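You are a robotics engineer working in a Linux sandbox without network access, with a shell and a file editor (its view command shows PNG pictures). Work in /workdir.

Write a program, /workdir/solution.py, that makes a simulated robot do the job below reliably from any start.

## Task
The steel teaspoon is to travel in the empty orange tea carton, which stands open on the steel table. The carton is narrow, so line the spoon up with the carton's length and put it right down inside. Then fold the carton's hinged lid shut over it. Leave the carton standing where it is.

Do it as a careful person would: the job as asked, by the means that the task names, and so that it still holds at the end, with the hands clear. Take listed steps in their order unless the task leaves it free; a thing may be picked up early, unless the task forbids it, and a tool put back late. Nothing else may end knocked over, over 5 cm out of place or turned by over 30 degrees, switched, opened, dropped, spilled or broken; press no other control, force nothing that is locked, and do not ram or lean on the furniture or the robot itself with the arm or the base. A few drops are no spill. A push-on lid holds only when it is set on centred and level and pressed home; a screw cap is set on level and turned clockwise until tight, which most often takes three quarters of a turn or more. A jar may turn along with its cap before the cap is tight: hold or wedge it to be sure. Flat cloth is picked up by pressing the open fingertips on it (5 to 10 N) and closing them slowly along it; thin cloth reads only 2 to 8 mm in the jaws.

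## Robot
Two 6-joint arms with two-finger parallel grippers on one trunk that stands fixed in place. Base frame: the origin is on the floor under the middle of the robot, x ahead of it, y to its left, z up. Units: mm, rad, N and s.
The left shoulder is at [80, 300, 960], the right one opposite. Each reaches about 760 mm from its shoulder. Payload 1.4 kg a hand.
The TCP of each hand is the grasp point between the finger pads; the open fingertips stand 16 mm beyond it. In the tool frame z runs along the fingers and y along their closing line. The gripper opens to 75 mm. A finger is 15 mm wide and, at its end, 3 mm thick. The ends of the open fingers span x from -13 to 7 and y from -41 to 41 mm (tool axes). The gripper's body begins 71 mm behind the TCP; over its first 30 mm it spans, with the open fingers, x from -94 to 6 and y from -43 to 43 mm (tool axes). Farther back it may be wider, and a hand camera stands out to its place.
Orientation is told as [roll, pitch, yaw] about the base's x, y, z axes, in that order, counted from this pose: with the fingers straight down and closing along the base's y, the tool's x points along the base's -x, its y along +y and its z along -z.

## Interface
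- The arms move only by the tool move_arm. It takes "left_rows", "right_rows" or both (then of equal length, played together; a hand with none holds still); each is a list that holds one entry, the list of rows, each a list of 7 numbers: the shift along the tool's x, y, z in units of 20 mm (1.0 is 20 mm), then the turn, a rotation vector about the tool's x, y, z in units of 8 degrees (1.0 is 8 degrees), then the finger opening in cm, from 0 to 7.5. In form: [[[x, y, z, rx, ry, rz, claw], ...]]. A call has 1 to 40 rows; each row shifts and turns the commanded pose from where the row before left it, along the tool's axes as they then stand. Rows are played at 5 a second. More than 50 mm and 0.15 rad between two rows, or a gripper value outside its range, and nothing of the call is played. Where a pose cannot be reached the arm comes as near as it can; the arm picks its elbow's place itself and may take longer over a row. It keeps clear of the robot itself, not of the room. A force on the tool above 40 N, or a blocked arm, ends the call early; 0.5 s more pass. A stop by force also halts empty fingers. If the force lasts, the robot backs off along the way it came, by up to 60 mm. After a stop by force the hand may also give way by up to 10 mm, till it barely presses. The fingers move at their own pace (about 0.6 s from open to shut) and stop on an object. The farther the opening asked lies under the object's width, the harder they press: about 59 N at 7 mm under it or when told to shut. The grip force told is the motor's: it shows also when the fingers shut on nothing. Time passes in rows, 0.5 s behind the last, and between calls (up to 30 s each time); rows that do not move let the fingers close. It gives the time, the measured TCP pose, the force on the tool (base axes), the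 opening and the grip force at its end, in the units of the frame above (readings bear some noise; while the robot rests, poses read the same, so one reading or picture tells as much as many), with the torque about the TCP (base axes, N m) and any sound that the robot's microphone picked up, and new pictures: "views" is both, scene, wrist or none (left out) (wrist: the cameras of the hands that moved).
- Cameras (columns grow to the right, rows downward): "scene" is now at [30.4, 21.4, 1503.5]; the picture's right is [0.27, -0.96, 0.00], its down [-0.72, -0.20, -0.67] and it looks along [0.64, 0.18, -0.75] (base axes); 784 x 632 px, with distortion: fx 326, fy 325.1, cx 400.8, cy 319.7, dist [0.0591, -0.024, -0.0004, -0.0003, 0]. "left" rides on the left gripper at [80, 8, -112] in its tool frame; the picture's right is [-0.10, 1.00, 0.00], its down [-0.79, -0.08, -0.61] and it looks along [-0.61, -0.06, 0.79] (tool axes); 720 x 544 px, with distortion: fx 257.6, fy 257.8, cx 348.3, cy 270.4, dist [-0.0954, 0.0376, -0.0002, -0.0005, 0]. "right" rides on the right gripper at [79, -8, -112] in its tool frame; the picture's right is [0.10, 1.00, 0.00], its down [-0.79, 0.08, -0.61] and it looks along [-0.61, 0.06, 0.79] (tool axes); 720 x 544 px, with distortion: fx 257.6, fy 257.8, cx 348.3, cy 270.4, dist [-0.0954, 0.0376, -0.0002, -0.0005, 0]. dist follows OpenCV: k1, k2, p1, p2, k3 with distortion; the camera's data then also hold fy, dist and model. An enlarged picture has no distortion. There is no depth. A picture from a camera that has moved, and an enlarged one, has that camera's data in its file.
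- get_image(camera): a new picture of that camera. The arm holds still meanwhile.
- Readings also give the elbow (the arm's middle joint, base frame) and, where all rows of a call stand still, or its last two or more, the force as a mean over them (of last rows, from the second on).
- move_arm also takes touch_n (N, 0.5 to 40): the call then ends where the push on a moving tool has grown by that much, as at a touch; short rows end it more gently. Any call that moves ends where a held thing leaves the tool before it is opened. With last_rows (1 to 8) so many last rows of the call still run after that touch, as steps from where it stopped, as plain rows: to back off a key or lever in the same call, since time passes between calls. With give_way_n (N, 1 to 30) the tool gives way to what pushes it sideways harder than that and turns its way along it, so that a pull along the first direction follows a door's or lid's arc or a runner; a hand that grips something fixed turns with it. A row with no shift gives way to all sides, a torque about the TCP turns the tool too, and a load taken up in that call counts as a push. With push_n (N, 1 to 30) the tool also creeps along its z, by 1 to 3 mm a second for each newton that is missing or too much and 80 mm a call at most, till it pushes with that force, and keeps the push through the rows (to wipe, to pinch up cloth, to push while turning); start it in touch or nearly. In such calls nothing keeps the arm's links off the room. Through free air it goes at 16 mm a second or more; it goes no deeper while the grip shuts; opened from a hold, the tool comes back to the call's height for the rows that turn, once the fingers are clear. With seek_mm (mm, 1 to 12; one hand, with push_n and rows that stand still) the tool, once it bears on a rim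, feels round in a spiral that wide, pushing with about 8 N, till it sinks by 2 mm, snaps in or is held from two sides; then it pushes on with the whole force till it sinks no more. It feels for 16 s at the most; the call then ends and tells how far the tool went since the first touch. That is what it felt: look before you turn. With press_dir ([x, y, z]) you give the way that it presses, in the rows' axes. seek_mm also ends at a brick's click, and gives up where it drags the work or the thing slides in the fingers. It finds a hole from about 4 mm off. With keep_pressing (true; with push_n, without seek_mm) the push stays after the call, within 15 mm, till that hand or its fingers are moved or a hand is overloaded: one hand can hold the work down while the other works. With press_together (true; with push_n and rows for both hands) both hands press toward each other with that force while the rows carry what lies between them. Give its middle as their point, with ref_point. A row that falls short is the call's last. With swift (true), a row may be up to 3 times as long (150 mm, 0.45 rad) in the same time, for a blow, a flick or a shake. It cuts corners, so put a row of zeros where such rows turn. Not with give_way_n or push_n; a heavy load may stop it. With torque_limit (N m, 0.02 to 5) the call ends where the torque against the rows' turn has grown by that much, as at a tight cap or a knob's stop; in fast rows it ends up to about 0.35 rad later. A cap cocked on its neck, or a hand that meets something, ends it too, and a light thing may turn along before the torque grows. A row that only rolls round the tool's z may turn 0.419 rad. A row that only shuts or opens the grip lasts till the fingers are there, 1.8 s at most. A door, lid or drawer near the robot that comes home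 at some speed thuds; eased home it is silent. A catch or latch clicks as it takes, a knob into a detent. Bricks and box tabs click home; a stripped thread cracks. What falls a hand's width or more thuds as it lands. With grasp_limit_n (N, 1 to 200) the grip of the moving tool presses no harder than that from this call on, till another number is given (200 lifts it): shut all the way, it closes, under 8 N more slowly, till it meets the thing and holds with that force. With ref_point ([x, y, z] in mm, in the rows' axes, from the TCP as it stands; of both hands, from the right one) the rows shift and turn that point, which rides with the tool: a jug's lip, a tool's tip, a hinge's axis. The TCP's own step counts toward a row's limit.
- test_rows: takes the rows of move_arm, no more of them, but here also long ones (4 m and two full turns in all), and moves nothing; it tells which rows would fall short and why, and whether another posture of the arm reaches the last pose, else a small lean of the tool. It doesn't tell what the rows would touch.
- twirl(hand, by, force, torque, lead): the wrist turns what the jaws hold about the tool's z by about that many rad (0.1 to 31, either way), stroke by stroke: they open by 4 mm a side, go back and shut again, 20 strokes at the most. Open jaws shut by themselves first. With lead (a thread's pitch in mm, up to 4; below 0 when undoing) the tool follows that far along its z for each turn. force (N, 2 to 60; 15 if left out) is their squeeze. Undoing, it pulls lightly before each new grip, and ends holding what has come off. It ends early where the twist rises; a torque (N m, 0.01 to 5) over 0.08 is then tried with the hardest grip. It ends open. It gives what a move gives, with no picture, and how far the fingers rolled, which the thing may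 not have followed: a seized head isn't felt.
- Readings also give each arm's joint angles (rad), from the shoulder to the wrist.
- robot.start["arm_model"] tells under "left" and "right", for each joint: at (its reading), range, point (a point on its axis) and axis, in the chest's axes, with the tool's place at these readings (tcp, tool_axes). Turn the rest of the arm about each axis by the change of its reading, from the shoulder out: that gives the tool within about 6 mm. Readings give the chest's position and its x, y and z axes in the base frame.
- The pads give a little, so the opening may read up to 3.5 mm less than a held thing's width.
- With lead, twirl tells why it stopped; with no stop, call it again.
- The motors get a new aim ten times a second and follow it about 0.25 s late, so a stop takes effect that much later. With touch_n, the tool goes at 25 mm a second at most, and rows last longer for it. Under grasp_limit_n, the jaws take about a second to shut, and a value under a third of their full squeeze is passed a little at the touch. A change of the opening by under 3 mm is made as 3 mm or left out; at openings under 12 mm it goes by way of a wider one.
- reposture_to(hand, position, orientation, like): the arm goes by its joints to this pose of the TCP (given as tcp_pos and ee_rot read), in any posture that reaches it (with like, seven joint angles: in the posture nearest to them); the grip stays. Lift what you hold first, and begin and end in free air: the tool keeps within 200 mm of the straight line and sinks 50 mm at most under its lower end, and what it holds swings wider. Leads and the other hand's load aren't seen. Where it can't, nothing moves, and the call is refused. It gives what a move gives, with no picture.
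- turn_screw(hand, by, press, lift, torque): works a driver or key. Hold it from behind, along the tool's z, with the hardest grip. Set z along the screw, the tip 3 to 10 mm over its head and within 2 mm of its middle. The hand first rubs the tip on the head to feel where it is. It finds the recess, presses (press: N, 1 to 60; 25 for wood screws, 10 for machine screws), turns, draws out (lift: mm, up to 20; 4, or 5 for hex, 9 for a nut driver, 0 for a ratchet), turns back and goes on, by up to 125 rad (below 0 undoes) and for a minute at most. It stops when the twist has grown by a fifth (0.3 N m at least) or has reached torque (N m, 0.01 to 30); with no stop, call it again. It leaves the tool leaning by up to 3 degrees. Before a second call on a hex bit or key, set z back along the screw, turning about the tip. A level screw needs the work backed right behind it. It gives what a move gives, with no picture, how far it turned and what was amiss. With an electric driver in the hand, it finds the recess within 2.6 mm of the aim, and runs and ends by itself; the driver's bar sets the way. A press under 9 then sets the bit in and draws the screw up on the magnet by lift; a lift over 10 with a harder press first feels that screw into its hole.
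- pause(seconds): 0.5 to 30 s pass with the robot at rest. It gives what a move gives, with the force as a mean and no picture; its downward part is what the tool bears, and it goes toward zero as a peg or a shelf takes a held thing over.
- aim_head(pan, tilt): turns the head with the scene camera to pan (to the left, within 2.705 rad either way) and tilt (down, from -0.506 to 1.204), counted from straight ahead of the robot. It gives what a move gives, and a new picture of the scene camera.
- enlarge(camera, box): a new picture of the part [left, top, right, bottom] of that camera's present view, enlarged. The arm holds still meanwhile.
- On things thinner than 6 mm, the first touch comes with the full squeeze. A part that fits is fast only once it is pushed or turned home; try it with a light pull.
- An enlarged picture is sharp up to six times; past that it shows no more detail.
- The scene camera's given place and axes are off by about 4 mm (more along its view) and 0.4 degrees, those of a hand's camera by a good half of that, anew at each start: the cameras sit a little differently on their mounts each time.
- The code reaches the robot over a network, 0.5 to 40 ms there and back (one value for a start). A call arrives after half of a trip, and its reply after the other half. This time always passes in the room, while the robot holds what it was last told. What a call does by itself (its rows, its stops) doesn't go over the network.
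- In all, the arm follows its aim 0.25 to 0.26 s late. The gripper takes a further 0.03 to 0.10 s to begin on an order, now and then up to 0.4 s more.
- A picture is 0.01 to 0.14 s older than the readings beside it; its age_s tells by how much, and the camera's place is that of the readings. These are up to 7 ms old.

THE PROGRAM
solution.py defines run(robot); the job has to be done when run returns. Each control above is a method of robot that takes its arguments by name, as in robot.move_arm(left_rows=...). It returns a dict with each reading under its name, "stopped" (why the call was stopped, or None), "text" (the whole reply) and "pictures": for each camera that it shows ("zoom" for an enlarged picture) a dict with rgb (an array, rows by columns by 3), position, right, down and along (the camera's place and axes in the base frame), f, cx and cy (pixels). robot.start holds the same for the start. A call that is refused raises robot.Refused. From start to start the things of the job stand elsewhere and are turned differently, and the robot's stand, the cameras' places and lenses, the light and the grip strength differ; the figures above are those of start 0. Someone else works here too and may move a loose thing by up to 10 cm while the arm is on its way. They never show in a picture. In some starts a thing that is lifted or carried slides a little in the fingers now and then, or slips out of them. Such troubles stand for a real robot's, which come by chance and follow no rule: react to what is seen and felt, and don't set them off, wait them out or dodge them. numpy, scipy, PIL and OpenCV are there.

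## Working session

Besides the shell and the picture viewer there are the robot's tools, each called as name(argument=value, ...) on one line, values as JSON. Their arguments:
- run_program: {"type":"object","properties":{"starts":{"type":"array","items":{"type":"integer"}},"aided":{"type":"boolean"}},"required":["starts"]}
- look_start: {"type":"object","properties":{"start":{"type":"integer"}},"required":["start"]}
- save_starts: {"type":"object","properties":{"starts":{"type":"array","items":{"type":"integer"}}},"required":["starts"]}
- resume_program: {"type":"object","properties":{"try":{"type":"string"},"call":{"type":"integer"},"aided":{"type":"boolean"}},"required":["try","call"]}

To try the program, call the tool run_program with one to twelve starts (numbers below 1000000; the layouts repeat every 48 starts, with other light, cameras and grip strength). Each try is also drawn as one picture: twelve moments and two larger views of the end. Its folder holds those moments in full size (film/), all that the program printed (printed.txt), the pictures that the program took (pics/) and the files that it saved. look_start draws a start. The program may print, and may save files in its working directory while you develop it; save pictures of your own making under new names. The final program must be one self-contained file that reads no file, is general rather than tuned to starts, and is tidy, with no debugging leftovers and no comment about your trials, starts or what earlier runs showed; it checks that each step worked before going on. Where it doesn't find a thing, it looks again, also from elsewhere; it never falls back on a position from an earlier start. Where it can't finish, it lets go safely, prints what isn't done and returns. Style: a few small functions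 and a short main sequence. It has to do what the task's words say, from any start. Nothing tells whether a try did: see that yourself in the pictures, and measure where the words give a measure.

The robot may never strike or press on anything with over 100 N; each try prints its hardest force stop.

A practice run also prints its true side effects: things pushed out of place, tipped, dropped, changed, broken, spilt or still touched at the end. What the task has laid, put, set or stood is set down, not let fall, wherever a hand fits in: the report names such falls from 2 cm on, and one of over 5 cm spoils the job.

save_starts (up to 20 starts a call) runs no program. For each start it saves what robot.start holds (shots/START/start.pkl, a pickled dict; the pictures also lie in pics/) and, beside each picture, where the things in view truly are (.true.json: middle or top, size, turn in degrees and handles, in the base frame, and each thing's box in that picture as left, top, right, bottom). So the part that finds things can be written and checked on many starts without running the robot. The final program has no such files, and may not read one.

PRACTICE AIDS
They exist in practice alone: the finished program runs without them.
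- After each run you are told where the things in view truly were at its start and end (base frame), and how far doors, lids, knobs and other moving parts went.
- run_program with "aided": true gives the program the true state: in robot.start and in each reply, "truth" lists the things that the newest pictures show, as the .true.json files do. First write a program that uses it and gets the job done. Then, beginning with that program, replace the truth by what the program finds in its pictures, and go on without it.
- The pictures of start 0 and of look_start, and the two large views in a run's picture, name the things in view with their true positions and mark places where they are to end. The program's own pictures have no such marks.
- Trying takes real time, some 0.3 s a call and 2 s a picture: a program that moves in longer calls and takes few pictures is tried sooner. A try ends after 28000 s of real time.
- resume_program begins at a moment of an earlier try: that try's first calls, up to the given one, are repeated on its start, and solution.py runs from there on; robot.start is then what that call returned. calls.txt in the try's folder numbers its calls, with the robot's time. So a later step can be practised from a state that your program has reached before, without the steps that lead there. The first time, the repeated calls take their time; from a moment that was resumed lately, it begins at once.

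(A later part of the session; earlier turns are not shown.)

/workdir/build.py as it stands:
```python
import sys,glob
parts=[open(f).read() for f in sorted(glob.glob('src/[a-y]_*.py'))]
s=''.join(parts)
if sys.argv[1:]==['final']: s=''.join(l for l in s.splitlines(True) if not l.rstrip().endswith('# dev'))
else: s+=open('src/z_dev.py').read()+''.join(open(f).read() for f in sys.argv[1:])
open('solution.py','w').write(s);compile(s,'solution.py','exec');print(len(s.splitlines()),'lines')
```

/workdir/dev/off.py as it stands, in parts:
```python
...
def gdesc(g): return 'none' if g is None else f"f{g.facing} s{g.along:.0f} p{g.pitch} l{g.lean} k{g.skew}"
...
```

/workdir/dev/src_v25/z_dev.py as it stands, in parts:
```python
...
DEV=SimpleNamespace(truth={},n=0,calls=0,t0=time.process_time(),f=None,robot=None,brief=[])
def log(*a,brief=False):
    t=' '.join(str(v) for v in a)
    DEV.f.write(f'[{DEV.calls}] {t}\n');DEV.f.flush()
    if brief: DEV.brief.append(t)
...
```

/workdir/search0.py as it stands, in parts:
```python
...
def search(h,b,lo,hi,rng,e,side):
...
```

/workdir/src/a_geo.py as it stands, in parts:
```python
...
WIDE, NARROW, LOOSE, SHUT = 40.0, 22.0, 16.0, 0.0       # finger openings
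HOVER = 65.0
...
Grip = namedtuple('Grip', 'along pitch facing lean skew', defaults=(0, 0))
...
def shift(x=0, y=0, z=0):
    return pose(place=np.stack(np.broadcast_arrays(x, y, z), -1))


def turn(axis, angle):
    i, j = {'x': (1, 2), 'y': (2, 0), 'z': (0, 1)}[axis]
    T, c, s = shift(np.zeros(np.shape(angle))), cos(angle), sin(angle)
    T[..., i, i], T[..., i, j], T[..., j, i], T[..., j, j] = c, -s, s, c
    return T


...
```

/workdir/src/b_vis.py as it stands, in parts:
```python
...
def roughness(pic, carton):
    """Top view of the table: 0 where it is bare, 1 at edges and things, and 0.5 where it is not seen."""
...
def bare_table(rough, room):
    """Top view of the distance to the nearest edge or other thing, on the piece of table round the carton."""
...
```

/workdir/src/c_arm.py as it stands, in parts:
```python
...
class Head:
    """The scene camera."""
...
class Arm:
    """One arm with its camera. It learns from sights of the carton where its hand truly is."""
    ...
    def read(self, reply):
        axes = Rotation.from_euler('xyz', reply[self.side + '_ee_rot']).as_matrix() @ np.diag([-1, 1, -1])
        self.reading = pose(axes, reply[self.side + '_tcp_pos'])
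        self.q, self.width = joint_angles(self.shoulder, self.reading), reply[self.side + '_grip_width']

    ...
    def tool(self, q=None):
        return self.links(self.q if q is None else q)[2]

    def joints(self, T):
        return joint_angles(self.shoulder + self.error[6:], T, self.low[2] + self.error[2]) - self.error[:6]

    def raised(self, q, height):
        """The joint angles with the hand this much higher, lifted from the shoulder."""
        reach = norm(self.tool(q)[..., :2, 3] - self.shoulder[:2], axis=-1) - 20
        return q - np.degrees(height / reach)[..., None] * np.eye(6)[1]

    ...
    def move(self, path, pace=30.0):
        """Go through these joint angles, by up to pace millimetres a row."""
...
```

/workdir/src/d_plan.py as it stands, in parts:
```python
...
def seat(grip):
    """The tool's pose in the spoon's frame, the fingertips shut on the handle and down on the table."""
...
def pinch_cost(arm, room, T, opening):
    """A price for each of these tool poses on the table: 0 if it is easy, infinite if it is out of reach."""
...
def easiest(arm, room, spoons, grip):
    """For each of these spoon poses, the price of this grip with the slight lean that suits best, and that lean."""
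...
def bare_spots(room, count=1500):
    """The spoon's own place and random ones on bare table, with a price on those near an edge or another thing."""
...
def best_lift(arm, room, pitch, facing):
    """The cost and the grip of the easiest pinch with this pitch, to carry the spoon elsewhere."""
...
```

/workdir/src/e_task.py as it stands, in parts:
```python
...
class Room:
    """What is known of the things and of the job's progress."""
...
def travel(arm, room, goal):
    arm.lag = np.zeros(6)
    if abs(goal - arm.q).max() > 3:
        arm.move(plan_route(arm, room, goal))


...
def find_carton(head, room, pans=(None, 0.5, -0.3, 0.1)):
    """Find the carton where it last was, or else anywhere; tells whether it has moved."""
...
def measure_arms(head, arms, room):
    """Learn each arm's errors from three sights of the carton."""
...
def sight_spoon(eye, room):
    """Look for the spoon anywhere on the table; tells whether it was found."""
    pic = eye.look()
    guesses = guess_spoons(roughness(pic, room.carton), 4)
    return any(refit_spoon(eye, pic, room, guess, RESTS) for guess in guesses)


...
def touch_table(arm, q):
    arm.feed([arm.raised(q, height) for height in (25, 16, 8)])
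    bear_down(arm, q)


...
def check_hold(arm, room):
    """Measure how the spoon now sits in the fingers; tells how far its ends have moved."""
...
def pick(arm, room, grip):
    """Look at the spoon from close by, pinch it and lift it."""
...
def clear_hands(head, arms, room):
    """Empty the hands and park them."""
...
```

run_program(starts=[26,27,28,29,30,31,32], aided=true)

```text
start 26: the program ran to its end; ended at 173 s after 122 calls; force stops 0; side effects: none; picture: runs/028_start26/film.png
truly, at the start (base frame, mm): teaspoon middle [437.0, -188.0, 911.0], turned 144.0 degrees; tea box middle [472.0, 83.0, 954.0], turned -60.0 degrees; tea box lid middle [505.0, 101.0, 1036.0], turned to 105.0 degrees (shut 0.0, open 105.0); red jar lid middle [548.0, 282.0, 907.0], turned -90.0 degrees; can opener head middle [245.0, 643.0, 917.0], slid to -0.0 (shut 0.0, open 100.0)
truly, at the end (base frame, mm): tea box middle [471.0, 85.0, 954.0], turned -60.0 degrees; tea box lid middle [469.0, 83.0, 1005.0], turned to -0.0 degrees (shut 0.0, open 105.0); red jar lid middle [548.0, 282.0, 907.0], turned -90.0 degrees; can opener head middle [245.0, 643.0, 917.0], slid to -0.0 (shut 0.0, open 100.0)
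truly, parts that move: tea box lid turns from 0 (shut) to 105 (open) degrees: 105 at the start, -0 to 105 on the way, -0 at the end; can opener head slides from 0 (shut) to 100 (open) mm: -0 at the start, -0 to -0 on the way, -0 at the end; can opener crank turns from 0 (shut) to 360 (open) degrees: 0 at the start, 0 to 0 on the way, 0 at the end; silver drive wheel turns from 0 (shut) to 360 (open) degrees: 0 at the start, 0 to 0 on the way, 0 at the end
PICK 55 r f0 s-43 p16 l0 k0 | DIP 63/3 | in [-3.0, 10.0, 11.0] 13 | FOLD l 10 | DONE lid 1.5 | cpu 29 calls 122

start 27: the program ran to its end; ended at 186 s after 124 calls; force stops 0; side effects: none; picture: runs/028_start27/film.png
truly, at the start (base frame, mm): teaspoon middle [499.0, -91.0, 911.0], turned 82.0 degrees; tea box middle [560.0, 66.0, 954.0], turned -152.0 degrees; tea box lid middle [577.0, 33.0, 1036.0], turned to 105.0 degrees (shut 0.0, open 105.0); red jar lid middle [566.0, 350.0, 907.0], turned -90.0 degrees; can opener head middle [395.0, 593.0, 917.0], slid to -0.0 (shut 0.0, open 100.0)
truly, at the end (base frame, mm): teaspoon middle [562.0, 75.0, 915.0], turned -142.0 degrees; tea box middle [562.0, 68.0, 954.0], turned -152.0 degrees; tea box lid middle [560.0, 70.0, 1005.0], turned to -0.0 degrees (shut 0.0, open 105.0); red jar lid middle [566.0, 350.0, 907.0], turned -90.0 degrees; can opener head middle [395.0, 593.0, 917.0], slid to -0.0 (shut 0.0, open 100.0)
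truly, parts that move: tea box lid turns from 0 (shut) to 105 (open) degrees: 105 at the start, -0 to 105 on the way, -0 at the end; can opener head slides from 0 (shut) to 100 (open) mm: -0 at the start, -0 to -0 on the way, -0 at the end; can opener crank turns from 0 (shut) to 360 (open) degrees: 0 at the start, 0 to 0 on the way, 0 at the end; silver drive wheel turns from 0 (shut) to 360 (open) degrees: 0 at the start, 0 to 0 on the way, 0 at the end
PICK 59 r f0 s-43 p-16 l0 k0 | DIP 58/4 | in [-4.0, -7.0, 11.0] 13 | FOLD r 6 | DONE lid 1.5 | cpu 32 calls 124

start 28: the program ran to its end; ended at 361 s after 239 calls; force stops 0; side effects: none; picture: runs/028_start28/film.png
truly, at the start (base frame, mm): teaspoon middle [541.0, -221.0, 911.0], turned -33.0 degrees; tea box middle [635.0, 66.0, 954.0], turned -44.0 degrees; tea box lid middle [661.0, 92.0, 1036.0], turned to 105.0 degrees (shut 0.0, open 105.0); red jar lid middle [548.0, 306.0, 907.0], turned -90.0 degrees; dish soap bottle middle [595.0, -730.0, 1029.0], turned -78.0 degrees
truly, at the end (base frame, mm): tea box middle [637.0, 65.0, 954.0], turned -44.0 degrees; tea box lid middle [635.0, 62.0, 1005.0], turned to -0.0 degrees (shut 0.0, open 105.0); red jar lid middle [548.0, 306.0, 907.0], turned -90.0 degrees
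truly, parts that move: tea box lid turns from 0 (shut) to 105 (open) degrees: 105 at the start, -0 to 105 on the way, -0 at the end; tap lever turns from 0 (shut) to 42 (open) degrees: 0 at the start, 0 to 0 on the way, 0 at the end; tap temperature knob turns from 0 (shut) to 90 (open) degrees: -0 at the start, -0 to -0 on the way, -0 at the end; tap spout turns from 0 (shut) to 140 (open) degrees: 0 at the start, 0 to 0 on the way, 0 at the end
STAGE 77 r f180 s1 p-24 l0 k0 | ! the spoon slipped | STAGE 79 r f180 s1 p-40 l0 k0 | ! the spoon slipped | STAGE 78 r f180 s-10 p-24 l0 k0 | ! the spoon slipped | STAGE 77 r f180 s-10 p-24 l0 k0 | PICK 48 l f0 s-41 p0 l0 k0 | ! the spoon slipped | PICK 59 l f0 s-42 p16 l0 k0 | DIP 54/3 | in [2.0, 5.0, 11.0] 0 | FOLD l 7 | DONE lid 1.5 | cpu 71 calls 239

start 29: the program ran to its end; ended at 307 s after 207 calls; force stops 0; side effects: none; picture: runs/028_start29/film.png
truly, at the start (base frame, mm): teaspoon middle [612.0, -287.0, 911.0], turned 25.0 degrees; tea box middle [509.0, -86.0, 954.0], turned -104.0 degrees; tea box lid middle [545.0, -95.0, 1036.0], turned to 105.0 degrees (shut 0.0, open 105.0); red jar lid middle [598.0, 263.0, 907.0], turned -90.0 degrees; can opener head middle [295.0, 643.0, 917.0], slid to -0.0 (shut 0.0, open 100.0)
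truly, at the end (base frame, mm): teaspoon middle [515.0, -84.0, 915.0], turned -104.0 degrees; tea box middle [509.0, -85.0, 954.0], turned -104.0 degrees; tea box lid middle [506.0, -84.0, 1005.0], turned to -0.0 degrees (shut 0.0, open 105.0); red jar lid middle [598.0, 263.0, 907.0], turned -90.0 degrees
truly, parts that move: tea box lid turns from 0 (shut) to 105 (open) degrees: 105 at the start, -0 to 105 on the way, -0 at the end; can opener head slides from 0 (shut) to 100 (open) mm: -0 at the start, -0 to -0 on the way, -0 at the end; can opener crank turns from 0 (shut) to 360 (open) degrees: 0 at the start, 0 to 0 on the way, 0 at the end; tap lever turns from 0 (shut) to 42 (open) degrees: 0 at the start, 0 to 0 on the way, 0 at the end; tap spout turns from 0 (shut) to 140 (open) degrees: 0 at the start, 0 to 0 on the way, 0 at the end; tap temperature knob turns from 0 (shut) to 90 (open) degrees: -0 at the start, -0 to -0 on the way, -0 at the end; silver drive wheel turns from 0 (shut) to 360 (open) degrees: 0 at the start, 0 to 0 on the way, 0 at the end
STAGE 79 r f180 s1 p-32 l0 k0 | ! the spoon slipped | STAGE 82 r f180 s-10 p-24 l0 k0 | ! the spoon slipped | STAGE 78 r f180 s1 p-40 l0 k0 | PICK 43 r f0 s-43 p-16 l0 k0 | DIP 40/7 | in [-2.0, 6.0, 11.0] 13 | FOLD r 12 | DONE lid 1.5 | cpu 53 calls 207

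start 30: the program ran to its end; ended at 216 s after 145 calls; force stops 0; side effects: none; picture: runs/028_start30/film.png
truly, at the start (base frame, mm): teaspoon middle [502.0, -272.0, 911.0], turned 83.0 degrees; tea box middle [520.0, 41.0, 954.0], turned 67.0 degrees; tea box lid middle [486.0, 56.0, 1036.0], turned to 105.0 degrees (shut 0.0, open 105.0); red jar lid middle [598.0, 306.0, 907.0], turned -90.0 degrees; can opener head middle [295.0, 643.0, 917.0], slid to -0.0 (shut 0.0, open 100.0)
truly, at the end (base frame, mm): tea box middle [521.0, 42.0, 954.0], turned 67.0 degrees; tea box lid middle [524.0, 41.0, 1005.0], turned to -0.0 degrees (shut 0.0, open 105.0); red jar lid middle [598.0, 306.0, 907.0], turned -90.0 degrees; can opener head middle [295.0, 643.0, 917.0], slid to -0.0 (shut 0.0, open 100.0)
truly, parts that move: tea box lid turns from 0 (shut) to 105 (open) degrees: 105 at the start, -0 to 105 on the way, -0 at the end; can opener head slides from 0 (shut) to 100 (open) mm: -0 at the start, -0 to -0 on the way, -0 at the end; can opener crank turns from 0 (shut) to 360 (open) degrees: 0 at the start, 0 to 0 on the way, 0 at the end; tap lever turns from 0 (shut) to 42 (open) degrees: 0 at the start, 0 to 0 on the way, 0 at the end; tap temperature knob turns from 0 (shut) to 90 (open) degrees: -0 at the start, -0 to -0 on the way, -0 at the end; silver drive wheel turns from 0 (shut) to 360 (open) degrees: 0 at the start, 0 to 0 on the way, 0 at the end
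PICK 47 r f0 s-41 p8 l0 k0 | ! the spoon was not caught | PICK 58 r f0 s-37 p-8 l-7 k0 | DIP 50/5 | in [4.0, 2.0, 11.0] 5 | FOLD l 0 | DONE lid 0.0 | cpu 38 calls 145

start 31: the program ran to its end; ended at 183 s after 123 calls; force stops 0; side effects: none; picture: runs/028_start31/film.png
truly, at the start (base frame, mm): teaspoon middle [369.0, -157.0, 911.0], turned -170.0 degrees; tea box middle [555.0, 160.0, 954.0], turned -128.0 degrees; tea box lid middle [584.0, 137.0, 1036.0], turned to 105.0 degrees (shut 0.0, open 105.0); red jar lid middle [419.0, 450.0, 907.0], turned -90.0 degrees; can opener head middle [245.0, 693.0, 917.0], slid to -0.0 (shut 0.0, open 100.0)
truly, at the end (base frame, mm): teaspoon middle [566.0, 156.0, 915.0], turned -138.0 degrees; tea box middle [556.0, 161.0, 954.0], turned -128.0 degrees; tea box lid middle [553.0, 163.0, 1005.0], turned to -0.0 degrees (shut 0.0, open 105.0); red jar lid middle [419.0, 450.0, 907.0], turned -90.0 degrees
truly, parts that move: tea box lid turns from 0 (shut) to 105 (open) degrees: 105 at the start, -0 to 105 on the way, -0 at the end; can opener head slides from 0 (shut) to 100 (open) mm: -0 at the start, -0 to -0 on the way, -0 at the end
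PICK 52 r f0 s-43 p8 l0 k0 | DIP 50/4 | in [-3.0, 12.0, 11.0] 13 | FOLD r 7 | DONE lid 0.0 | cpu 29 calls 123

start 32: the program ran to its end; ended at 230 s after 156 calls; force stops 0; side effects: none; picture: runs/028_start32/film.png
truly, at the start (base frame, mm): teaspoon middle [554.0, -162.0, 911.0], turned 157.0 degrees; tea box middle [511.0, 86.0, 954.0], turned -135.0 degrees; tea box lid middle [537.0, 59.0, 1036.0], turned to 105.0 degrees (shut 0.0, open 105.0); can opener head middle [345.0, 643.0, 917.0], slid to -0.0 (shut 0.0, open 100.0); red jar lid middle [648.0, 453.0, 907.0], turned -90.0 degrees
truly, at the end (base frame, mm): teaspoon middle [516.0, 86.0, 915.0], turned -146.0 degrees; tea box middle [512.0, 87.0, 954.0], turned -135.0 degrees; tea box lid middle [509.0, 89.0, 1005.0], turned to -0.0 degrees (shut 0.0, open 105.0); red jar lid middle [648.0, 453.0, 907.0], turned -90.0 degrees
truly, parts that move: tea box lid turns from 0 (shut) to 105 (open) degrees: 105 at the start, -0 to 105 on the way, -0 at the end; can opener head slides from 0 (shut) to 100 (open) mm: -0 at the start, -0 to -0 on the way, -0 at the end; can opener crank turns from 0 (shut) to 360 (open) degrees: 0 at the start, 0 to 0 on the way, 0 at the end; silver drive wheel turns from 0 (shut) to 360 (open) degrees: 0 at the start, 0 to 0 on the way, 0 at the end
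STAGE 75 r f0 s1 p32 l0 k0 | PICK 51 r f0 s-40 p0 l7 k0 | DIP 46/4 | in [-3.0, 4.0, 11.0] 0 | FOLD r 7 | DONE lid 1.5 | cpu 37 calls 156
```

```bash
cd /workdir && awk -F'[][]' '$2>=32 && $2<=56' runs/028_start30/log.txt | cut -c1-190; grep -B3 -A0 STOP runs/028_start28/log.txt | cut -c1-110;  grep 'spoon head' runs/028_start28/log.txt | cut -c1-150
```

```text
[32] carton o08 q0.78 lid 105.0 [524.2, 31.6, 899.0] [-7.0, -7.6, -5.0, 0.0, 0.0, -0.4]
[34] spoon head o09 q0.78 [0.78, 0.45, 0.46, 0.38] [502.4, -281.2] err [2.2, 0.5, 0.0] yaw -0.1 tilt est 2 true 0
[34] (dir 47 best 47 n1501) 
[34] PICK 47 r f0 s-41 p8 l0 k0
[35]    mv r 3 [314.0, -305.0, 1174.0] miss [1.3, -1.0, 1.6] 0.3 F [0.0, 0.0, -1.0] w 40.8  
[36]    mv r 16 [491.0, -283.0, 988.0] miss [-3.0, 0.7, 0.6] 0.3 F [-6.0, 0.0, -2.0] w 40.8  
[39] spoon wrist o11 q0.82 [0.82] [495.1, -278.4] err [-5.2, 3.3, -1.2] yaw 0.3 tilt est 2 true 0
[39] ease 20 lean 0
[40]    mv r 4 [491.0, -320.0, 981.0] miss [0.3, 1.2, -4.5] 0.8 F [6.0, 0.0, 1.0] w 40.8  
[41]    mv r 3 [490.0, -321.0, 981.0] miss [-0.5, 0.2, -4.8] 0.7 F [-2.0, 0.0, -1.0] w 21.8  
[42]    mv r 7 [489.0, -321.0, 948.0] miss [-2.0, 0.2, 2.1] 0.2 F [-0.0, 0.0, 0.0] w 21.8  
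[43]    mv r 3 [491.0, -321.0, 938.0] miss [0.0, 0.3, 1.6] 0.6 F [-0.0, 0.0, 1.0] w 21.8  
[44]    mv r 3 [490.0, -322.0, 928.0] miss [-0.3, -0.2, -0.3] 0.1 F [-4.0, 0.0, -1.0] w 21.8  
[45]    mv r 3 [489.0, -321.0, 921.0] miss [-0.2, 0.3, 0.1] 0.1 F [-3.0, 0.0, -0.0] w 21.8  
[46]    mv r 2 [490.0, -321.0, 919.0] miss [0.5, 0.2, 0.9] 0.0 F [-3.0, -0.0, 0.0] w 21.8  
[47]    mv r 2 [490.0, -321.0, 918.0] miss [0.8, -0.1, 3.6] 0.3 F [-3.0, 1.0, 0.0] w 21.8  
[48]    mv r 2 [490.0, -322.0, 918.0] miss [1.3, -0.4, 6.4] 0.7 F [-4.0, 0.0, 1.0] w 21.8  
[48] touch [0.1, -2.1, -2.4, -2.6] tool axes [0.1, 0.4, 2.6, 0.6, -0.1, -0.0]
[49]    mv r 7 [490.0, -321.0, 918.0] miss [1.2, -0.1, 6.5] 0.6 F [-1.0, 1.0, 2.0] w 0.0  
[50]    mv r 9 [490.0, -322.0, 977.0] miss [-0.1, -0.4, -9.4] 1.5 F [-1.0, 0.0, -1.0] w 0.0  
[50] width 0.0
[50] ! the spoon was not caught
[51]    mv r 17 [313.0, -306.0, 1173.0] miss [0.4, -1.7, 0.6] 1.0 F [0.0, -2.0, -1.0] w 0.0  
[53] carton o12 q0.78 lid 105.0 [524.3, 31.6, 898.9] [-7.0, -7.6, -5.1, 0.0, 0.0, -0.4]
[55] spoon head o13 q0.65 [0.65, 0.44, 0.53, 0.39] [591.1, -284.8] err [1.1, -0.2, -0.0] yaw -1.0 tilt est 9 true 13
[55] (dir 58 best 47 n1501) 
[55] PICK 58 r f0 s-37 p-8 l-7 k0
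[56]    mv r 3 [312.0, -306.0, 1172.0] miss [-0.1, -1.4, 0.2] 0.7 F [1.0, -1.0, 0.0] w 40.1  
[48] touch [3.9, -0.8, -2.2, -2.4] tool axes [-0.0, 1.2, 2.6, -0.0, -0.1, -0.0]
[49]    mv r 7 [549.0, -232.0, 919.0] miss [1.8, 0.3, 6.5] 1.0 F [-3.0, 0.0, 2.0] w 4.8  
[50]    mv r 9 [550.0, -232.0, 956.0] miss [1.5, -0.2, -29.9] 3.6 F [0.0, -1.0, -0.0] w 0.0 stopped in row 7 (
[50] STOP stopped in row 7 (right hand): the held thing left the tool; the commanded pose is now the measured 
--
[70] touch [0.9, -0.8, -2.3, -2.8, -2.8] tool axes [1.5, -0.0, 2.5, 0.5, 0.2, -0.2]
[71]    mv r 7 [546.0, -225.0, 917.0] miss [3.0, 0.8, 9.0] 1.2 F [-1.0, -1.0, 3.0] w 4.8  
[72]    mv r 9 [545.0, -225.0, 962.0] miss [1.3, 0.8, -22.2] 2.6 F [0.0, 0.0, -0.0] w 0.0 stopped in row 7 (ri
[72] STOP stopped in row 7 (right hand): the held thing left the tool; the commanded pose is now the measured 
--
[90] touch [-0.9, -2.1, -2.2] tool axes [0.7, 0.3, 2.1, 0.3, 0.1, -0.0]
[91]    mv r 7 [531.0, -216.0, 919.0] miss [1.4, 0.3, 3.5] 0.6 F [3.0, 0.0, 4.0] w 5.6  
[92]    mv r 9 [530.0, -216.0, 975.0] miss [-0.3, 0.2, -10.5] 1.7 F [-0.0, 1.0, -0.0] w 0.0 stopped in row 9 (
[92] STOP stopped in row 9 (right hand): the held thing left the tool; the commanded pose is now the measured 
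--
[143] touch [0.3, -0.6, -0.7] tool axes [0.8, 0.3, 0.7, 0.0, 0.2, 0.1]
[144]    mv l 7 [427.0, 24.0, 919.0] miss [-0.3, 0.9, 5.2] 0.3 F [4.0, -4.0, 5.0] w 7.2  
[145]    mv l 8 [430.0, 21.0, 976.0] miss [0.8, 0.1, -7.6] 1.2 F [-0.0, 0.0, -0.0] w 0.0 stopped in row 8 (lef
[145] STOP stopped in row 8 (left hand): the held thing left the tool; the commanded pose is now the measured 
[34] spoon head o09 q0.68 [0.68, 0.54, 0.55, 0.58] [547.8, -231.8] err [3.0, -1.0, -0.0] yaw -0.1 tilt est 4 true 0
[55] spoon head o13 q0.63 [0.63, 0.51, 0.56, 0.59] [546.5, -228.0] err [3.3, -0.7, -0.0] yaw 0.2 tilt est 1 true 5
[77] spoon head o17 q0.63 [0.63, 0.52, 0.56, 0.57] [542.6, -223.2] err [2.4, -1.0, -0.0] yaw -0.2 tilt est 1 true 5
[97] spoon head o21 q0.73 [0.73, 0.45, 0.54, 0.51] [525.2, -207.5] err [3.1, -0.5, -0.0] yaw -0.5 tilt est 16 true 13
[130] spoon head o25 q0.74 [0.74, 0.45, 0.39, 0.46] [441.1, 67.4] err [1.3, 1.9, 0.0] yaw -0.4 tilt est 0 true 0
[150] spoon head o29 q0.72 [0.72, 0.45, 0.42, 0.41] [441.7, 51.4] err [1.8, 1.9, 0.0] yaw -0.3 tilt est 0 true 0
```

run_program(starts=[34,35,36,37,40,43,44], aided=true)

```text
start 34: the program ran to its end; ended at 333 s after 235 calls; force stops 0; side effects: none; picture: runs/029_start34/film.png
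truly, at the start (base frame, mm): teaspoon middle [434.0, -212.0, 911.0], turned -166.0 degrees; tea box middle [584.0, -26.0, 954.0], turned 52.0 degrees; tea box lid middle [555.0, -3.0, 1036.0], turned to 105.0 degrees (shut 0.0, open 105.0); red jar lid middle [548.0, 199.0, 907.0], turned -90.0 degrees; can opener head middle [245.0, 593.0, 917.0], slid to -0.0 (shut 0.0, open 100.0)
truly, at the end (base frame, mm): tea box middle [585.0, -24.0, 954.0], turned 52.0 degrees; tea box lid middle [587.0, -26.0, 1005.0], turned to -0.0 degrees (shut 0.0, open 105.0); red jar lid middle [548.0, 199.0, 907.0], turned -90.0 degrees
truly, parts that move: tea box lid turns from 0 (shut) to 105 (open) degrees: 105 at the start, -0 to 105 on the way, -0 at the end; can opener head slides from 0 (shut) to 100 (open) mm: -0 at the start, -0 to -0 on the way, -0 at the end; silver drive wheel turns from 0 (shut) to 360 (open) degrees: 0 at the start, 0 to 0 on the way, 0 at the end; can opener crank turns from 0 (shut) to 360 (open) degrees: 0 at the start, 0 to 0 on the way, 0 at the end
PICK 49 r f0 s-43 p8 l0 k0 | ! the spoon is not where it was | PICK 49 r f0 s-43 p8 l0 k0 | ! the spoon is not held by its edges | PICK 57 r f0 s-43 p8 l0 k0 | ! the spoon is not held by its edges | PICK 53 r f0 s-43 p0 l0 k0 | ! the spoon slipped | PICK 57 r f0 s-43 p16 l0 k0 | DIP 54/4 | in [3.0, 3.0, 11.0] 13 | FOLD l 0 | DONE lid 0.0 | cpu 62 calls 235

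start 35: the program ran to its end; ended at 285 s after 187 calls; force stops 0; side effects: none; picture: runs/029_start35/film.png
truly, at the start (base frame, mm): teaspoon middle [401.0, -216.0, 911.0], turned -18.0 degrees; tea box middle [433.0, 97.0, 954.0], turned 173.0 degrees; tea box lid middle [428.0, 60.0, 1036.0], turned to 105.0 degrees (shut 0.0, open 105.0); red jar lid middle [487.0, 400.0, 907.0], turned -90.0 degrees; can opener head middle [295.0, 643.0, 917.0], slid to -0.0 (shut 0.0, open 100.0)
truly, at the end (base frame, mm): teaspoon middle [438.0, 100.0, 915.0], turned -176.0 degrees; tea box middle [434.0, 97.0, 954.0], turned 173.0 degrees; tea box lid middle [434.0, 100.0, 1005.0], turned to -0.0 degrees (shut 0.0, open 105.0); red jar lid middle [487.0, 400.0, 907.0], turned -90.0 degrees; can opener crank middle [203.0, 643.0, 1017.0], turned to 0.0 degrees (shut 0.0, open 360.0); silver drive wheel middle [320.0, 643.0, 953.0], turned to 0.0 degrees (shut 0.0, open 360.0); can opener head middle [295.0, 643.0, 917.0], slid to -0.0 (shut 0.0, open 100.0)
truly, parts that move: tea box lid turns from 0 (shut) to 105 (open) degrees: 105 at the start, -0 to 105 on the way, -0 at the end; can opener head slides from 0 (shut) to 100 (open) mm: -0 at the start, -0 to -0 on the way, -0 at the end; can opener crank turns from 0 (shut) to 360 (open) degrees: 0 at the start, 0 to 0 on the way, 0 at the end; silver drive wheel turns from 0 (shut) to 360 (open) degrees: 0 at the start, 0 to 0 on the way, 0 at the end
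STAGE 76 r f180 s1 p0 l0 k0 | PICK 53 r f0 s-43 p8 l0 k0 | DIP 61/7 | in [-4.0, -3.0, 11.0] 13 | FOLD r 0 | DONE lid 0.0 | cpu 60 calls 187

start 36: the program ran to its end; ended at 179 s after 122 calls; force stops 0; side effects: none; picture: runs/029_start36/film.png
truly, at the start (base frame, mm): teaspoon middle [526.0, -222.0, 911.0], turned -132.0 degrees; tea box middle [532.0, 120.0, 954.0], turned -60.0 degrees; tea box lid middle [564.0, 138.0, 1036.0], turned to 105.0 degrees (shut 0.0, open 105.0); red jar lid middle [548.0, 334.0, 907.0], turned -90.0 degrees; can opener head middle [245.0, 693.0, 917.0], slid to -0.0 (shut 0.0, open 100.0)
truly, at the end (base frame, mm): tea box middle [531.0, 122.0, 954.0], turned -59.0 degrees; tea box lid middle [528.0, 120.0, 1005.0], turned to -0.0 degrees (shut 0.0, open 105.0); red jar lid middle [548.0, 334.0, 907.0], turned -90.0 degrees
truly, parts that move: tea box lid turns from 0 (shut) to 105 (open) degrees: 105 at the start, -0 to 105 on the way, -0 at the end; can opener head slides from 0 (shut) to 100 (open) mm: -0 at the start, -0 to -0 on the way, -0 at the end; tap lever turns from 0 (shut) to 42 (open) degrees: 0 at the start, 0 to 0 on the way, 0 at the end
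PICK 63 r f0 s-43 p16 l7 k0 | DIP 57/3 | in [-3.0, 9.0, 11.0] 13 | FOLD l 9 | DONE lid 0.0 | cpu 30 calls 122

start 37: the program ran to its end; ended at 231 s after 151 calls; force stops 0; side effects: none; picture: runs/029_start37/film.png
truly, at the start (base frame, mm): teaspoon middle [666.0, -126.0, 911.0], turned 9.0 degrees; tea box middle [622.0, 86.0, 954.0], turned -5.0 degrees; tea box lid middle [626.0, 123.0, 1036.0], turned to 105.0 degrees (shut 0.0, open 105.0); can opener head middle [295.0, 593.0, 917.0], slid to -0.0 (shut 0.0, open 100.0); red jar lid middle [718.0, 350.0, 907.0], turned -90.0 degrees
truly, at the end (base frame, mm): tea box middle [624.0, 86.0, 954.0], turned -5.0 degrees; tea box lid middle [624.0, 83.0, 1005.0], turned to -0.0 degrees (shut 0.0, open 105.0); can opener crank middle [203.0, 593.0, 1017.0], turned to 0.0 degrees (shut 0.0, open 360.0); can opener head middle [295.0, 593.0, 917.0], slid to -0.0 (shut 0.0, open 100.0)
truly, parts that move: tea box lid turns from 0 (shut) to 105 (open) degrees: 105 at the start, -0 to 105 on the way, -0 at the end; can opener head slides from 0 (shut) to 100 (open) mm: -0 at the start, -0 to -0 on the way, -0 at the end; can opener crank turns from 0 (shut) to 360 (open) degrees: 0 at the start, 0 to 0 on the way, 0 at the end; silver drive wheel turns from 0 (shut) to 360 (open) degrees: 0 at the start, 0 to 0 on the way, 0 at the end
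STAGE 83 r f180 s1 p-48 l0 k0 | PICK 61 r f0 s-43 p-16 l0 k0 | DIP 60/5 | in [2.0, 12.0, 11.0] 0 | FOLD l 4 | DONE lid 1.5 | cpu 39 calls 151

start 40: the program ran to its end; ended at 263 s after 175 calls; force stops 0; side effects: none; picture: runs/029_start40/film.png
truly, at the start (base frame, mm): teaspoon middle [437.0, -48.0, 911.0], turned 63.0 degrees; tea box middle [496.0, 222.0, 954.0], turned -165.0 degrees; tea box lid middle [505.0, 186.0, 1036.0], turned to 105.0 degrees (shut 0.0, open 105.0); silver drive wheel middle [270.0, 593.0, 953.0], turned to 0.0 degrees (shut 0.0, open 360.0); can opener head middle [245.0, 593.0, 917.0], slid to -0.0 (shut 0.0, open 100.0); red jar lid middle [548.0, 511.0, 907.0], turned -90.0 degrees
truly, at the end (base frame, mm): teaspoon middle [500.0, 215.0, 915.0], turned -167.0 degrees; tea box middle [497.0, 222.0, 954.0], turned -165.0 degrees; tea box lid middle [496.0, 225.0, 1005.0], turned to -0.0 degrees (shut 0.0, open 105.0); silver drive wheel middle [270.0, 593.0, 953.0], turned to 0.0 degrees (shut 0.0, open 360.0); can opener head middle [245.0, 593.0, 917.0], slid to -0.0 (shut 0.0, open 100.0); red jar lid middle [548.0, 511.0, 907.0], turned -90.0 degrees
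truly, parts that move: tea box lid turns from 0 (shut) to 105 (open) degrees: 105 at the start, -0 to 105 on the way, -0 at the end; silver drive wheel turns from 0 (shut) to 360 (open) degrees: 0 at the start, 0 to 0 on the way, 0 at the end; can opener head slides from 0 (shut) to 100 (open) mm: -0 at the start, -0 to -0 on the way, -0 at the end; can opener crank turns from 0 (shut) to 360 (open) degrees: 0 at the start, 0 to 0 on the way, 0 at the end; silver roller arm slides from 0 (shut) to 3 (open) mm: -0 at the start, -0 to -0 on the way, -0 at the end; silver roller turns from 0 (shut) to 360 (open) degrees: 0 at the start, 0 to 0 on the way, 0 at the end
STAGE 67 r f180 s1 p-24 l0 k0 | ! the spoon was not caught | PICK 55 l f0 s-40 p8 l-7 k0 | ! the spoon is not held by its edges | PICK 49 l f0 s-37 p-16 l-7 k0 | DIP 40/10 | in [-1.0, 8.0, 11.0] 13 | FOLD r 4 | DONE lid 1.5 | cpu 46 calls 175

start 43: the program ran to its end; ended at 178 s after 123 calls; force stops 0; side effects: none; picture: runs/029_start43/film.png
truly, at the start (base frame, mm): teaspoon middle [531.0, -185.0, 911.0], turned 151.0 degrees; tea box middle [496.0, 11.0, 954.0], turned -17.0 degrees; tea box lid middle [507.0, 47.0, 1036.0], turned to 105.0 degrees (shut 0.0, open 105.0); red jar lid middle [456.0, 400.0, 907.0], turned -90.0 degrees; can opener head middle [245.0, 643.0, 917.0], slid to -0.0 (shut 0.0, open 100.0)
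truly, at the end (base frame, mm): teaspoon middle [503.0, 11.0, 915.0], turned 177.0 degrees; tea box middle [498.0, 10.0, 954.0], turned -16.0 degrees; tea box lid middle [497.0, 7.0, 1005.0], turned to -0.0 degrees (shut 0.0, open 105.0); red jar lid middle [456.0, 400.0, 907.0], turned -90.0 degrees; silver drive wheel middle [270.0, 643.0, 953.0], turned to 0.0 degrees (shut 0.0, open 360.0); can opener crank middle [153.0, 643.0, 1017.0], turned to 0.0 degrees (shut 0.0, open 360.0); can opener head middle [245.0, 643.0, 917.0], slid to -0.0 (shut 0.0, open 100.0)
truly, parts that move: tea box lid turns from 0 (shut) to 105 (open) degrees: 105 at the start, -0 to 105 on the way, -0 at the end; can opener head slides from 0 (shut) to 100 (open) mm: -0 at the start, -0 to -0 on the way, -0 at the end; silver drive wheel turns from 0 (shut) to 360 (open) degrees: 0 at the start, 0 to 0 on the way, 0 at the end; can opener crank turns from 0 (shut) to 360 (open) degrees: 0 at the start, 0 to 0 on the way, 0 at the end
PICK 67 r f0 s-43 p24 l0 k0 | DIP 62/4 | in [4.0, 2.0, 11.0] 13 | FOLD l 3 | DONE lid 1.5 | cpu 31 calls 123

start 44: the program ran to its end; ended at 490 s after 330 calls; force stops 0; side effects: none; picture: runs/029_start44/film.png
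truly, at the start (base frame, mm): teaspoon middle [592.0, -198.0, 911.0], turned -105.0 degrees; tea box middle [555.0, 51.0, 954.0], turned 177.0 degrees; tea box lid middle [552.0, 14.0, 1036.0], turned to 105.0 degrees (shut 0.0, open 105.0); can opener head middle [295.0, 593.0, 917.0], slid to -0.0 (shut 0.0, open 100.0); red jar lid middle [598.0, 287.0, 907.0], turned -90.0 degrees
truly, at the end (base frame, mm): tea box middle [562.0, 52.0, 954.0], turned 177.0 degrees; tea box lid middle [561.0, 55.0, 1005.0], turned to -0.0 degrees (shut 0.0, open 105.0); can opener head middle [295.0, 593.0, 917.0], slid to -0.0 (shut 0.0, open 100.0); red jar lid middle [598.0, 287.0, 907.0], turned -90.0 degrees
truly, parts that move: tea box lid turns from 0 (shut) to 105 (open) degrees: 105 at the start, -0 to 105 on the way, -0 at the end; can opener head slides from 0 (shut) to 100 (open) mm: -0 at the start, -0 to -0 on the way, -0 at the end; can opener crank turns from 0 (shut) to 360 (open) degrees: 0 at the start, 0 to 0 on the way, 0 at the end; silver drive wheel turns from 0 (shut) to 360 (open) degrees: 0 at the start, 0 to 0 on the way, 0 at the end
STAGE 77 r f0 s1 p48 l0 k0 | PICK 51 r f0 s-42 p8 l0 k0 | ! the spoon is not held by its edges | PICK 59 r f0 s-42 p8 l0 k0 | ! the spoon is not held by its edges | PICK 60 r f0 s-39 p0 l0 k0 | DIP 58/4 | ! the spoon is not held by its edges | PICK 63 r f0 s-43 p-16 l0 k0 | DIP 61/4 | ! the spoon slipped | PICK 70 r f0 s-43 p24 l-7 k0 | DIP 60/17 | DIP 60/5 | in [-3.0, 16.0, 11.0] 5 | FOLD r 0 | DONE lid 3.0 | cpu 82 calls 330
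```

```bash
cd /workdir && cat > dev/stat_pick.py <<'EOF'
import glob,re,sys
for f in sorted(glob.glob(sys.argv[1])):
    L=open(f).read().split('\n')
    for i,l in enumerate(L):
        if re.search(r'\] PICK',l):
            seg=[]
            for m in L[i+1:]:
                if re.search(r'\] (PICK|STAGE|carton o)',m): break
                seg.append(m)
            t='\n'.join(seg);w=re.search(r'spoon wrist.*err \[(.*?)\] yaw (\S+) tilt est (\d+) true (\d+)',t)
            if not w or 'touch' not in t: continue
            ws=re.findall(r' w (\S+) ',t[t.index('touch'):]);seq=[]
            for x in ws:
                if not seq or abs(float(x)-float(seq[-1]))>.25: seq.append(x)
            hold=re.findall(r'hold o\d+ q(\S+) w \S+ \[(.*?)\]',t)
            print(f[5:-8],' '.join(l.split()[3:7]),'ln',re.search(r'lean (\S+)',t)[1],'tilt',w[4],'w',' '.join(seq[:4]),'|',' '.join(f"r{h[1].split(',')[3]} p{h[1].split(',')[4]}" for h in hold[:2]),'SLIP' if 'STOP' in t else '')
EOF
python dev/stat_pick.py 'runs/02[6-9]_*/log.txt' | sort -k9,9n
```

```text
026_start2 r f0 s-43 p0 ln 0 tilt 0 w 8.0 16.0 | r -0.5 p 1.0 r -1.8 p 0.3 
026_start5 l f0 s-43 p-16 ln 7 tilt 0 w 7.2 0.8 0.5 0.8 |  SLIP
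026_start6 r f0 s-43 p-8 ln 0 tilt 0 w 7.4 16.4 | r 1.1 p 0.9 r -3.7 p 8.8 
026_start7 l f0 s-43 p-16 ln 0 tilt 0 w 7.8 15.8 | r -1.0 p -0.7 r -1.3 p -0.5 
026_start9 r f0 s-40 p8 ln -7 tilt 0 w 1.6 21.7 |  
027_start18 l f0 s-41 p-16 ln 0 tilt 0 w 7.3 16.2 | r 0.3 p 1.4 r 2.4 p -2.2 
027_start19 r f0 s-37 p8 ln 0 tilt 0 w 7.3 16.5 | r 2.7 p -0.2 r 1.8 p 0.5 
027_start23 l f0 s-43 p-8 ln 0 tilt 0 w 7.4 16.3 | r 5.5 p 0.8 r 1.3 p 0.6 
028_start26 r f0 s-43 p16 ln 0 tilt 0 w 7.3 16.2 | r 3.7 p -0.6 r -2.2 p 0.1 
028_start27 r f0 s-43 p-16 ln 0 tilt 0 w 7.4 16.6 | r -7.2 p -0.2 r -0.9 p 0.3 
028_start28 l f0 s-41 p0 ln 0 tilt 0 w 7.2 0.0 |  SLIP
028_start28 l f0 s-42 p16 ln 0 tilt 0 w 7.6 15.6 | r 3.8 p 0.9 r 2.1 p -0.5 
028_start30 r f0 s-41 p8 ln 0 tilt 0 w 0.0 |  
028_start31 r f0 s-43 p8 ln 0 tilt 0 w 7.9 15.8 | r 7.0 p -1.3 r 3.0 p -1.4 
028_start32 r f0 s-40 p0 ln 7 tilt 0 w 7.5 16.3 | r 7.0 p -0.1 r -0.5 p -0.5 
029_start34 r f0 s-43 p16 ln 0 tilt 0 w 7.4 15.6 | r 1.2 p -0.7 r 1.1 p 2.4 
029_start35 r f0 s-43 p8 ln 0 tilt 0 w 7.3 16.2 | r -1.9 p 0.2 r 1.0 p 3.1 
029_start36 r f0 s-43 p16 ln 7 tilt 0 w 7.4 16.4 | r 5.6 p -0.8 r 4.2 p 4.0 
029_start43 r f0 s-43 p24 ln 0 tilt 0 w 7.1 16.3 | r 3.5 p 0.5 r 1.3 p 1.5 
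029_start44 r f0 s-43 p24 ln -7 tilt 0 w 7.3 16.3 | r -1.5 p -0.7 r -0.0 p 6.1 
026_start10 r f0 s-41 p8 ln 0 tilt 5 w 7.7 15.7 | r -7.3 p 1.6 r -0.2 p -0.6 
027_start12 r f0 s-43 p0 ln 0 tilt 5 w 7.5 15.5 | r 0.4 p -0.0 r -3.0 p 0.9 
027_start5 l f0 s-42 p-8 ln 7 tilt 5 w 7.2 16.2 | r -3.2 p 0.3 r -2.0 p -0.4 
028_start29 r f0 s-43 p-16 ln 0 tilt 5 w 7.6 15.6 | r 2.2 p -1.0 r -2.5 p 0.2 
026_start9 r f0 s-43 p0 ln 0 tilt 13 w 7.4 16.4 | r -5.4 p -0.7 r 3.2 p 1.5 
028_start30 r f0 s-37 p-8 ln -7 tilt 13 w 7.2 16.1 | r 1.8 p -1.1 r -0.7 p 2.0 
029_start40 l f0 s-37 p-16 ln -7 tilt 13 w 7.2 16.0 | r 6.2 p 1.6 r 1.0 p -0.7 
029_start40 l f0 s-40 p8 ln -7 tilt 13 w 0.8 1.2 22.0 |  
026_start5 l f0 s-38 p-24 ln 0 tilt 18 w 7.0 1.2 | r 4.7 p 1.9 
026_start5 l f0 s-43 p-16 ln 7 tilt 18 w 7.2 0.2 | r -5.9 p 1.0 SLIP
026_start9 r f0 s-41 p0 ln 0 tilt 18 w 7.1 1.6 | r -5.0 p 1.8 r 3.2 p -0.3 
027_start15 l f0 s-37 p-24 ln 7 tilt 18 w 7.3 16.2 | r -4.7 p 1.9 r 2.2 p -0.1 
029_start34 r f0 s-43 p0 ln 0 tilt 18 w 7.4 1.0 21.8 |  SLIP
029_start34 r f0 s-43 p8 ln 0 tilt 18 w 1.9 21.8 |  
029_start34 r f0 s-43 p8 ln 0 tilt 18 w 1.9 22.1 |  
029_start37 r f0 s-43 p-16 ln 0 tilt 18 w 7.4 16.3 | r 0.4 p 0.9 r 2.1 p -0.1 
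029_start44 r f0 s-39 p0 ln 0 tilt 18 w 7.2 1.4 22.3 | r -0.9 p 4.7 r 3.3 p 3.4 
029_start44 r f0 s-42 p8 ln 0 tilt 18 w 1.7 2.0 22.0 |  
029_start44 r f0 s-42 p8 ln 0 tilt 18 w 1.9 22.0 |  
029_start44 r f0 s-43 p-16 ln 0 tilt 18 w 7.3 0.0 | r 2.6 p 1.1 SLIP
026_start5 l f0 s-38 p-24 ln 7 tilt 176 w 8.0 0.0 |  SLIP
026_start5 l f0 s-43 p-8 ln 7 tilt 176 w 8.2 0.0 |  SLIP
```

```bash
cd /workdir && cat > dev/stat_stage.py <<'EOF'
import glob,re,sys
for f in sorted(glob.glob(sys.argv[1])):
    L=open(f).read().split('\n')
    for i,l in enumerate(L):
        if re.search(r'\] STAGE',l):
            seg=[]
            for m in L[i+1:]:
                if re.search(r'\] (PICK|STAGE)',m): break
                seg.append(m)
            t='\n'.join(seg);w=re.search(r'spoon wrist.*err \[(.*?)\] yaw (\S+) tilt est (\d+) true (\d+)',t)
            if not w or 'touch' not in t or 'STOP' in t: continue
            h=re.search(r'spoon head.*tilt est (\d+) true (\d+)',t);ln=re.search(r'lean (\S+)',t)
            wd=re.search(r'width (\S+)',t)
            if h and wd: print('tilt',w[4],f[5:-8],' '.join(l.split()[3:7]),'ln',ln and ln[1],'w',wd[1],'->',h[2],'est',h[1])
EOF
python dev/stat_stage.py 'runs/02[2-9]_*/log.txt' | grep -v 'w 0.0' | sort -k2,2n; grep -h 'spoon \(head\|wrist\).*q0.[6-9]' runs/02[6-9]*/log.txt | sed -E 's/.*spoon (head|wrist).*est ([0-9]+) true ([0-9]+)/\1 \3 \2/' | sort -k1,1 -k2,2n -k3,3n | awk '{k=$1" "$2; a[k]=a[k]" "$3} END{for(k in a) print k":"a[k]}' | sort
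```

```text
tilt 0 022_start13 r f180 s1 p-40 ln -49 w 1.8 -> 18 est 16
tilt 0 022_start22 r f0 s1 p48 ln 28 w 5.1 -> 13 est 15
tilt 0 022_start24 r f0 s12 p48 ln -14 w 4.5 -> 0 est 5
tilt 0 022_start39 r f180 s-56 p-48 ln -21 w 0.4 -> 0 est 0
tilt 0 022_start8 r f180 s-26 p-48 ln 7 w 5.9 -> 0 est 3
tilt 0 023_start11 r f180 s-56 p-48 ln -2 w 8.0 -> 5 est 4
tilt 0 023_start17 r f180 s1 p-32 ln 0 w 4.6 -> 5 est 3
tilt 0 023_start33 r f180 s1 p16 ln -21 w 5.4 -> 5 est 3
tilt 0 023_start39 r f180 s1 p-24 ln 0 w 5.1 -> 5 est 1
tilt 0 023_start47 r f180 s12 p24 ln 28 w 1.9 -> 13 est 14
tilt 0 024_start25 r f180 s1 p-24 ln 0 w 4.9 -> 5 est 5
tilt 0 024_start4 l f180 s1 p-16 ln 0 w 4.9 -> 13 est 15
tilt 0 024_start42 r f180 s1 p-24 ln 0 w 4.8 -> 13 est 15
tilt 0 026_start10 r f180 s1 p-24 ln 0 w 4.5 -> 5 est 3
tilt 0 026_start10 r f180 s1 p-40 ln 0 w 0.7 -> 0 est 1
tilt 0 026_start5 r f0 s1 p48 ln 0 w 5.5 -> 0 est 4
tilt 0 026_start7 r f180 s1 p0 ln 0 w 5.0 -> 0 est 2
tilt 0 027_start12 r f180 s1 p-48 ln 0 w 4.8 -> 5 est 3
tilt 0 027_start15 r f0 s1 p48 ln 14 w 5.3 -> 18 est 15
tilt 0 027_start18 l f180 s1 p-24 ln 0 w 4.6 -> 0 est 1
tilt 0 027_start23 r f180 s1 p-24 ln 0 w 4.8 -> 0 est 1
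tilt 0 027_start5 r f0 s1 p48 ln 0 w 5.5 -> 5 est 1
tilt 0 028_start32 r f0 s1 p32 ln 0 w 5.5 -> 0 est 3
tilt 0 029_start37 r f180 s1 p-48 ln 0 w 4.8 -> 18 est 16
tilt 0 029_start44 r f0 s1 p48 ln 14 w 5.4 -> 18 est 14
tilt 1 029_start35 r f180 s1 p0 ln 0 w 5.0 -> 0 est 1
tilt 5 022_start39 r f180 s1 p-24 ln 0 w 4.6 -> 13 est 12
tilt 5 023_start11 l f180 s1 p-48 ln -7 w 4.5 -> 0 est 3
tilt 5 023_start39 r f180 s-10 p-48 ln 42 w 2.2 -> 0 est 4
tilt 5 024_start42 l f180 s1 p-40 ln 0 w 5.0 -> 5 est 5
tilt 5 026_start5 l f180 s-10 p-32 ln 0 w 5.5 -> 18 est 4
tilt 13 022_start8 r f180 s1 p-48 ln -14 w 4.9 -> 5 est 3
tilt 13 023_start39 r f0 s1 p-8 ln 7 w 5.1 -> 13 est 10
tilt 13 023_start41 r f180 s1 p-48 ln 14 w 4.8 -> 18 est 13
tilt 13 028_start28 r f180 s-10 p-24 ln 0 w 5.6 -> 0 est 0
tilt 18 022_start13 r f180 s1 p-48 ln -14 w 4.8 -> 5 est 2
tilt 18 022_start17 r f180 s1 p-24 ln 0 w 4.6 -> 18 est 16
tilt 18 022_start39 r f180 s-10 p-48 ln -42 w 1.5 -> 13 est 14
tilt 18 023_start33 r f180 s1 p-48 ln 14 w 1.9 -> 13 est 174
tilt 18 028_start29 r f180 s1 p-40 ln 0 w 4.8 -> 5 est 1
tilt 176 026_start5 r f0 s1 p16 ln 0 w 5.5 -> 176 est 176
tilt 176 026_start5 r f0 s1 p40 ln 0 w 5.5 -> 176 est 176
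head 0: 0 0 0 0 1 1 1 1 1 1 1 1 1 1 2 2 2 2 2 2 2 3 3 3 3 4 4 4 4 4 4 4 4 4 5 6
head 13: 9 13 14 14 15 16 16
head 176: 176 176 176 176 176
head 18: 4 11 14 14 15 15 15 16 16 16 17 17 17
head 5: 1 1 1 1 1 3 3
wrist 0: 0 0 0 0 1 1 2 2 2 2 2 2 2 2 2 2 3 3 3 3 3 3 3 3 3 3 3 3 3 3 4 4 4 4 4 4 5 6 7
wrist 13: 13 14 14 15 15 15 15 15 15 16 16 16 16 16 17 17 18 18 18 19 22 158
wrist 155: 150 154
wrist 176: 176 176 176 176 176
wrist 18: 10 14 14 15 15 15 15 15 15 15 15 16 16 16 16 17 20
wrist 1: 4 5
wrist 5: 0 1 2 2 2 3 4 4 164
```

```bash
cd /workdir && cat > dev/x5.py <<'EOF'


def real_run(robot):
    head, arms, room = Head(robot), [Arm(robot, 'left'), Arm(robot, 'right')], Room()
    DEV.room = room;rng=np.random.default_rng(int(robot.start['right_tcp_pos'][0]*10+robot.start['left_tcp_pos'][1]*10));n=0
    class Force:
        F=25
        def __getattr__(s,k): return getattr(robot,k)
        def move_arm(s,**kw): return robot.move_arm(**dict(kw,grasp_limit_n=Force.F))
    for a in arms: a.robot=Force()
    combos=list(product((-42,-30),(0,1),(25,10)));rng.shuffle(combos)
    for _ in range(70):
        try:
            clear_hands(head, arms, room)
            if not room.measured:
                find_carton(head, room);measure_arms(head, arms, room)
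            if not sight_spoon(head, room):
                find_carton(head, room);continue
            room.tried=[]
            room.bare = bare_table(roughness(room.picture, room.carton), room)
            along,match,Force.F=combos[n%8];rolled=9<abs(room.roll)<90
            lean=0.9*room.roll*match*rolled
            opts=[(easiest(arm,room,room.spoon[None],Grip(along,p,f,lean))[0][0]+rng.uniform(0,4)+p*p/200+f/30,arm,Grip(along,p,f,lean)) for arm in arms for p in range(-24,25,8) for f in (0,180)]
            c,arm,grip=min(opts,key=lambda o:o[0]);test=c<14
            if not test:
                Force.F=25
                c,arm,grip=min([(*best_lift(arm,room,p,f)[:1],arm,best_lift(arm,room,p,f)[1]) for arm in arms for p in (-32,0,32) for f in (0,180)],key=lambda o:o[0])
            tag=f"X s{along} m{match} F{Force.F} tilt {DEV.truth['teaspoon']['tilt']} est {room.roll:.0f} {arm.side[0]} {gdesc(grip)}";W=[]
            n+=test and rolled
            try:
                pick(arm, room, grip);W.append(arm.width)
                if test and arm.width>3:
                    check_hold(arm,room);q=arm.q.copy();up=arm.raised(q,80)
                    arm.move([up]);tilted=arm.joints(arm.tool(up)@arm.held@shift(-40)@turn('y',35)@shift(40)@inv(arm.held))
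                    arm.move([tilted]);W.append(arm.width);arm.read(robot.pause(seconds=12));W.append(arm.width)
                    arm.move([up,q]);W.append(arm.width)
            except Setback as e:
                W.append(str(e)[10:22]);raise
            finally:
                if test: log(tag,W)
            spots,prices=bare_spots(room,400)
            g=room.grip._replace(lean=0 if (rolled and not match) or arm.width<3 else rng.choice([-19,19]),skew=0)
            cost=pinch_cost(arm,room,spots@seat(g),WIDE)+prices+norm(spots[:,:2,3]-[500,-100],axis=1)/15
            q=arm.joints(spots[cost.argmin()]@seat(g))
            travel(arm, room, arm.raised(q, HOVER));touch_table(arm, q);arm.move([arm.q], 4);arm.grip(NARROW);arm.held=None;arm.move([arm.raised(q, HOVER)], 10)
        except Setback as e:
            log('!',e)
        if n>=24 or DEV.calls>1300: break
EOF
python build.py dev/x5.py
```

```text
1409 lines
```

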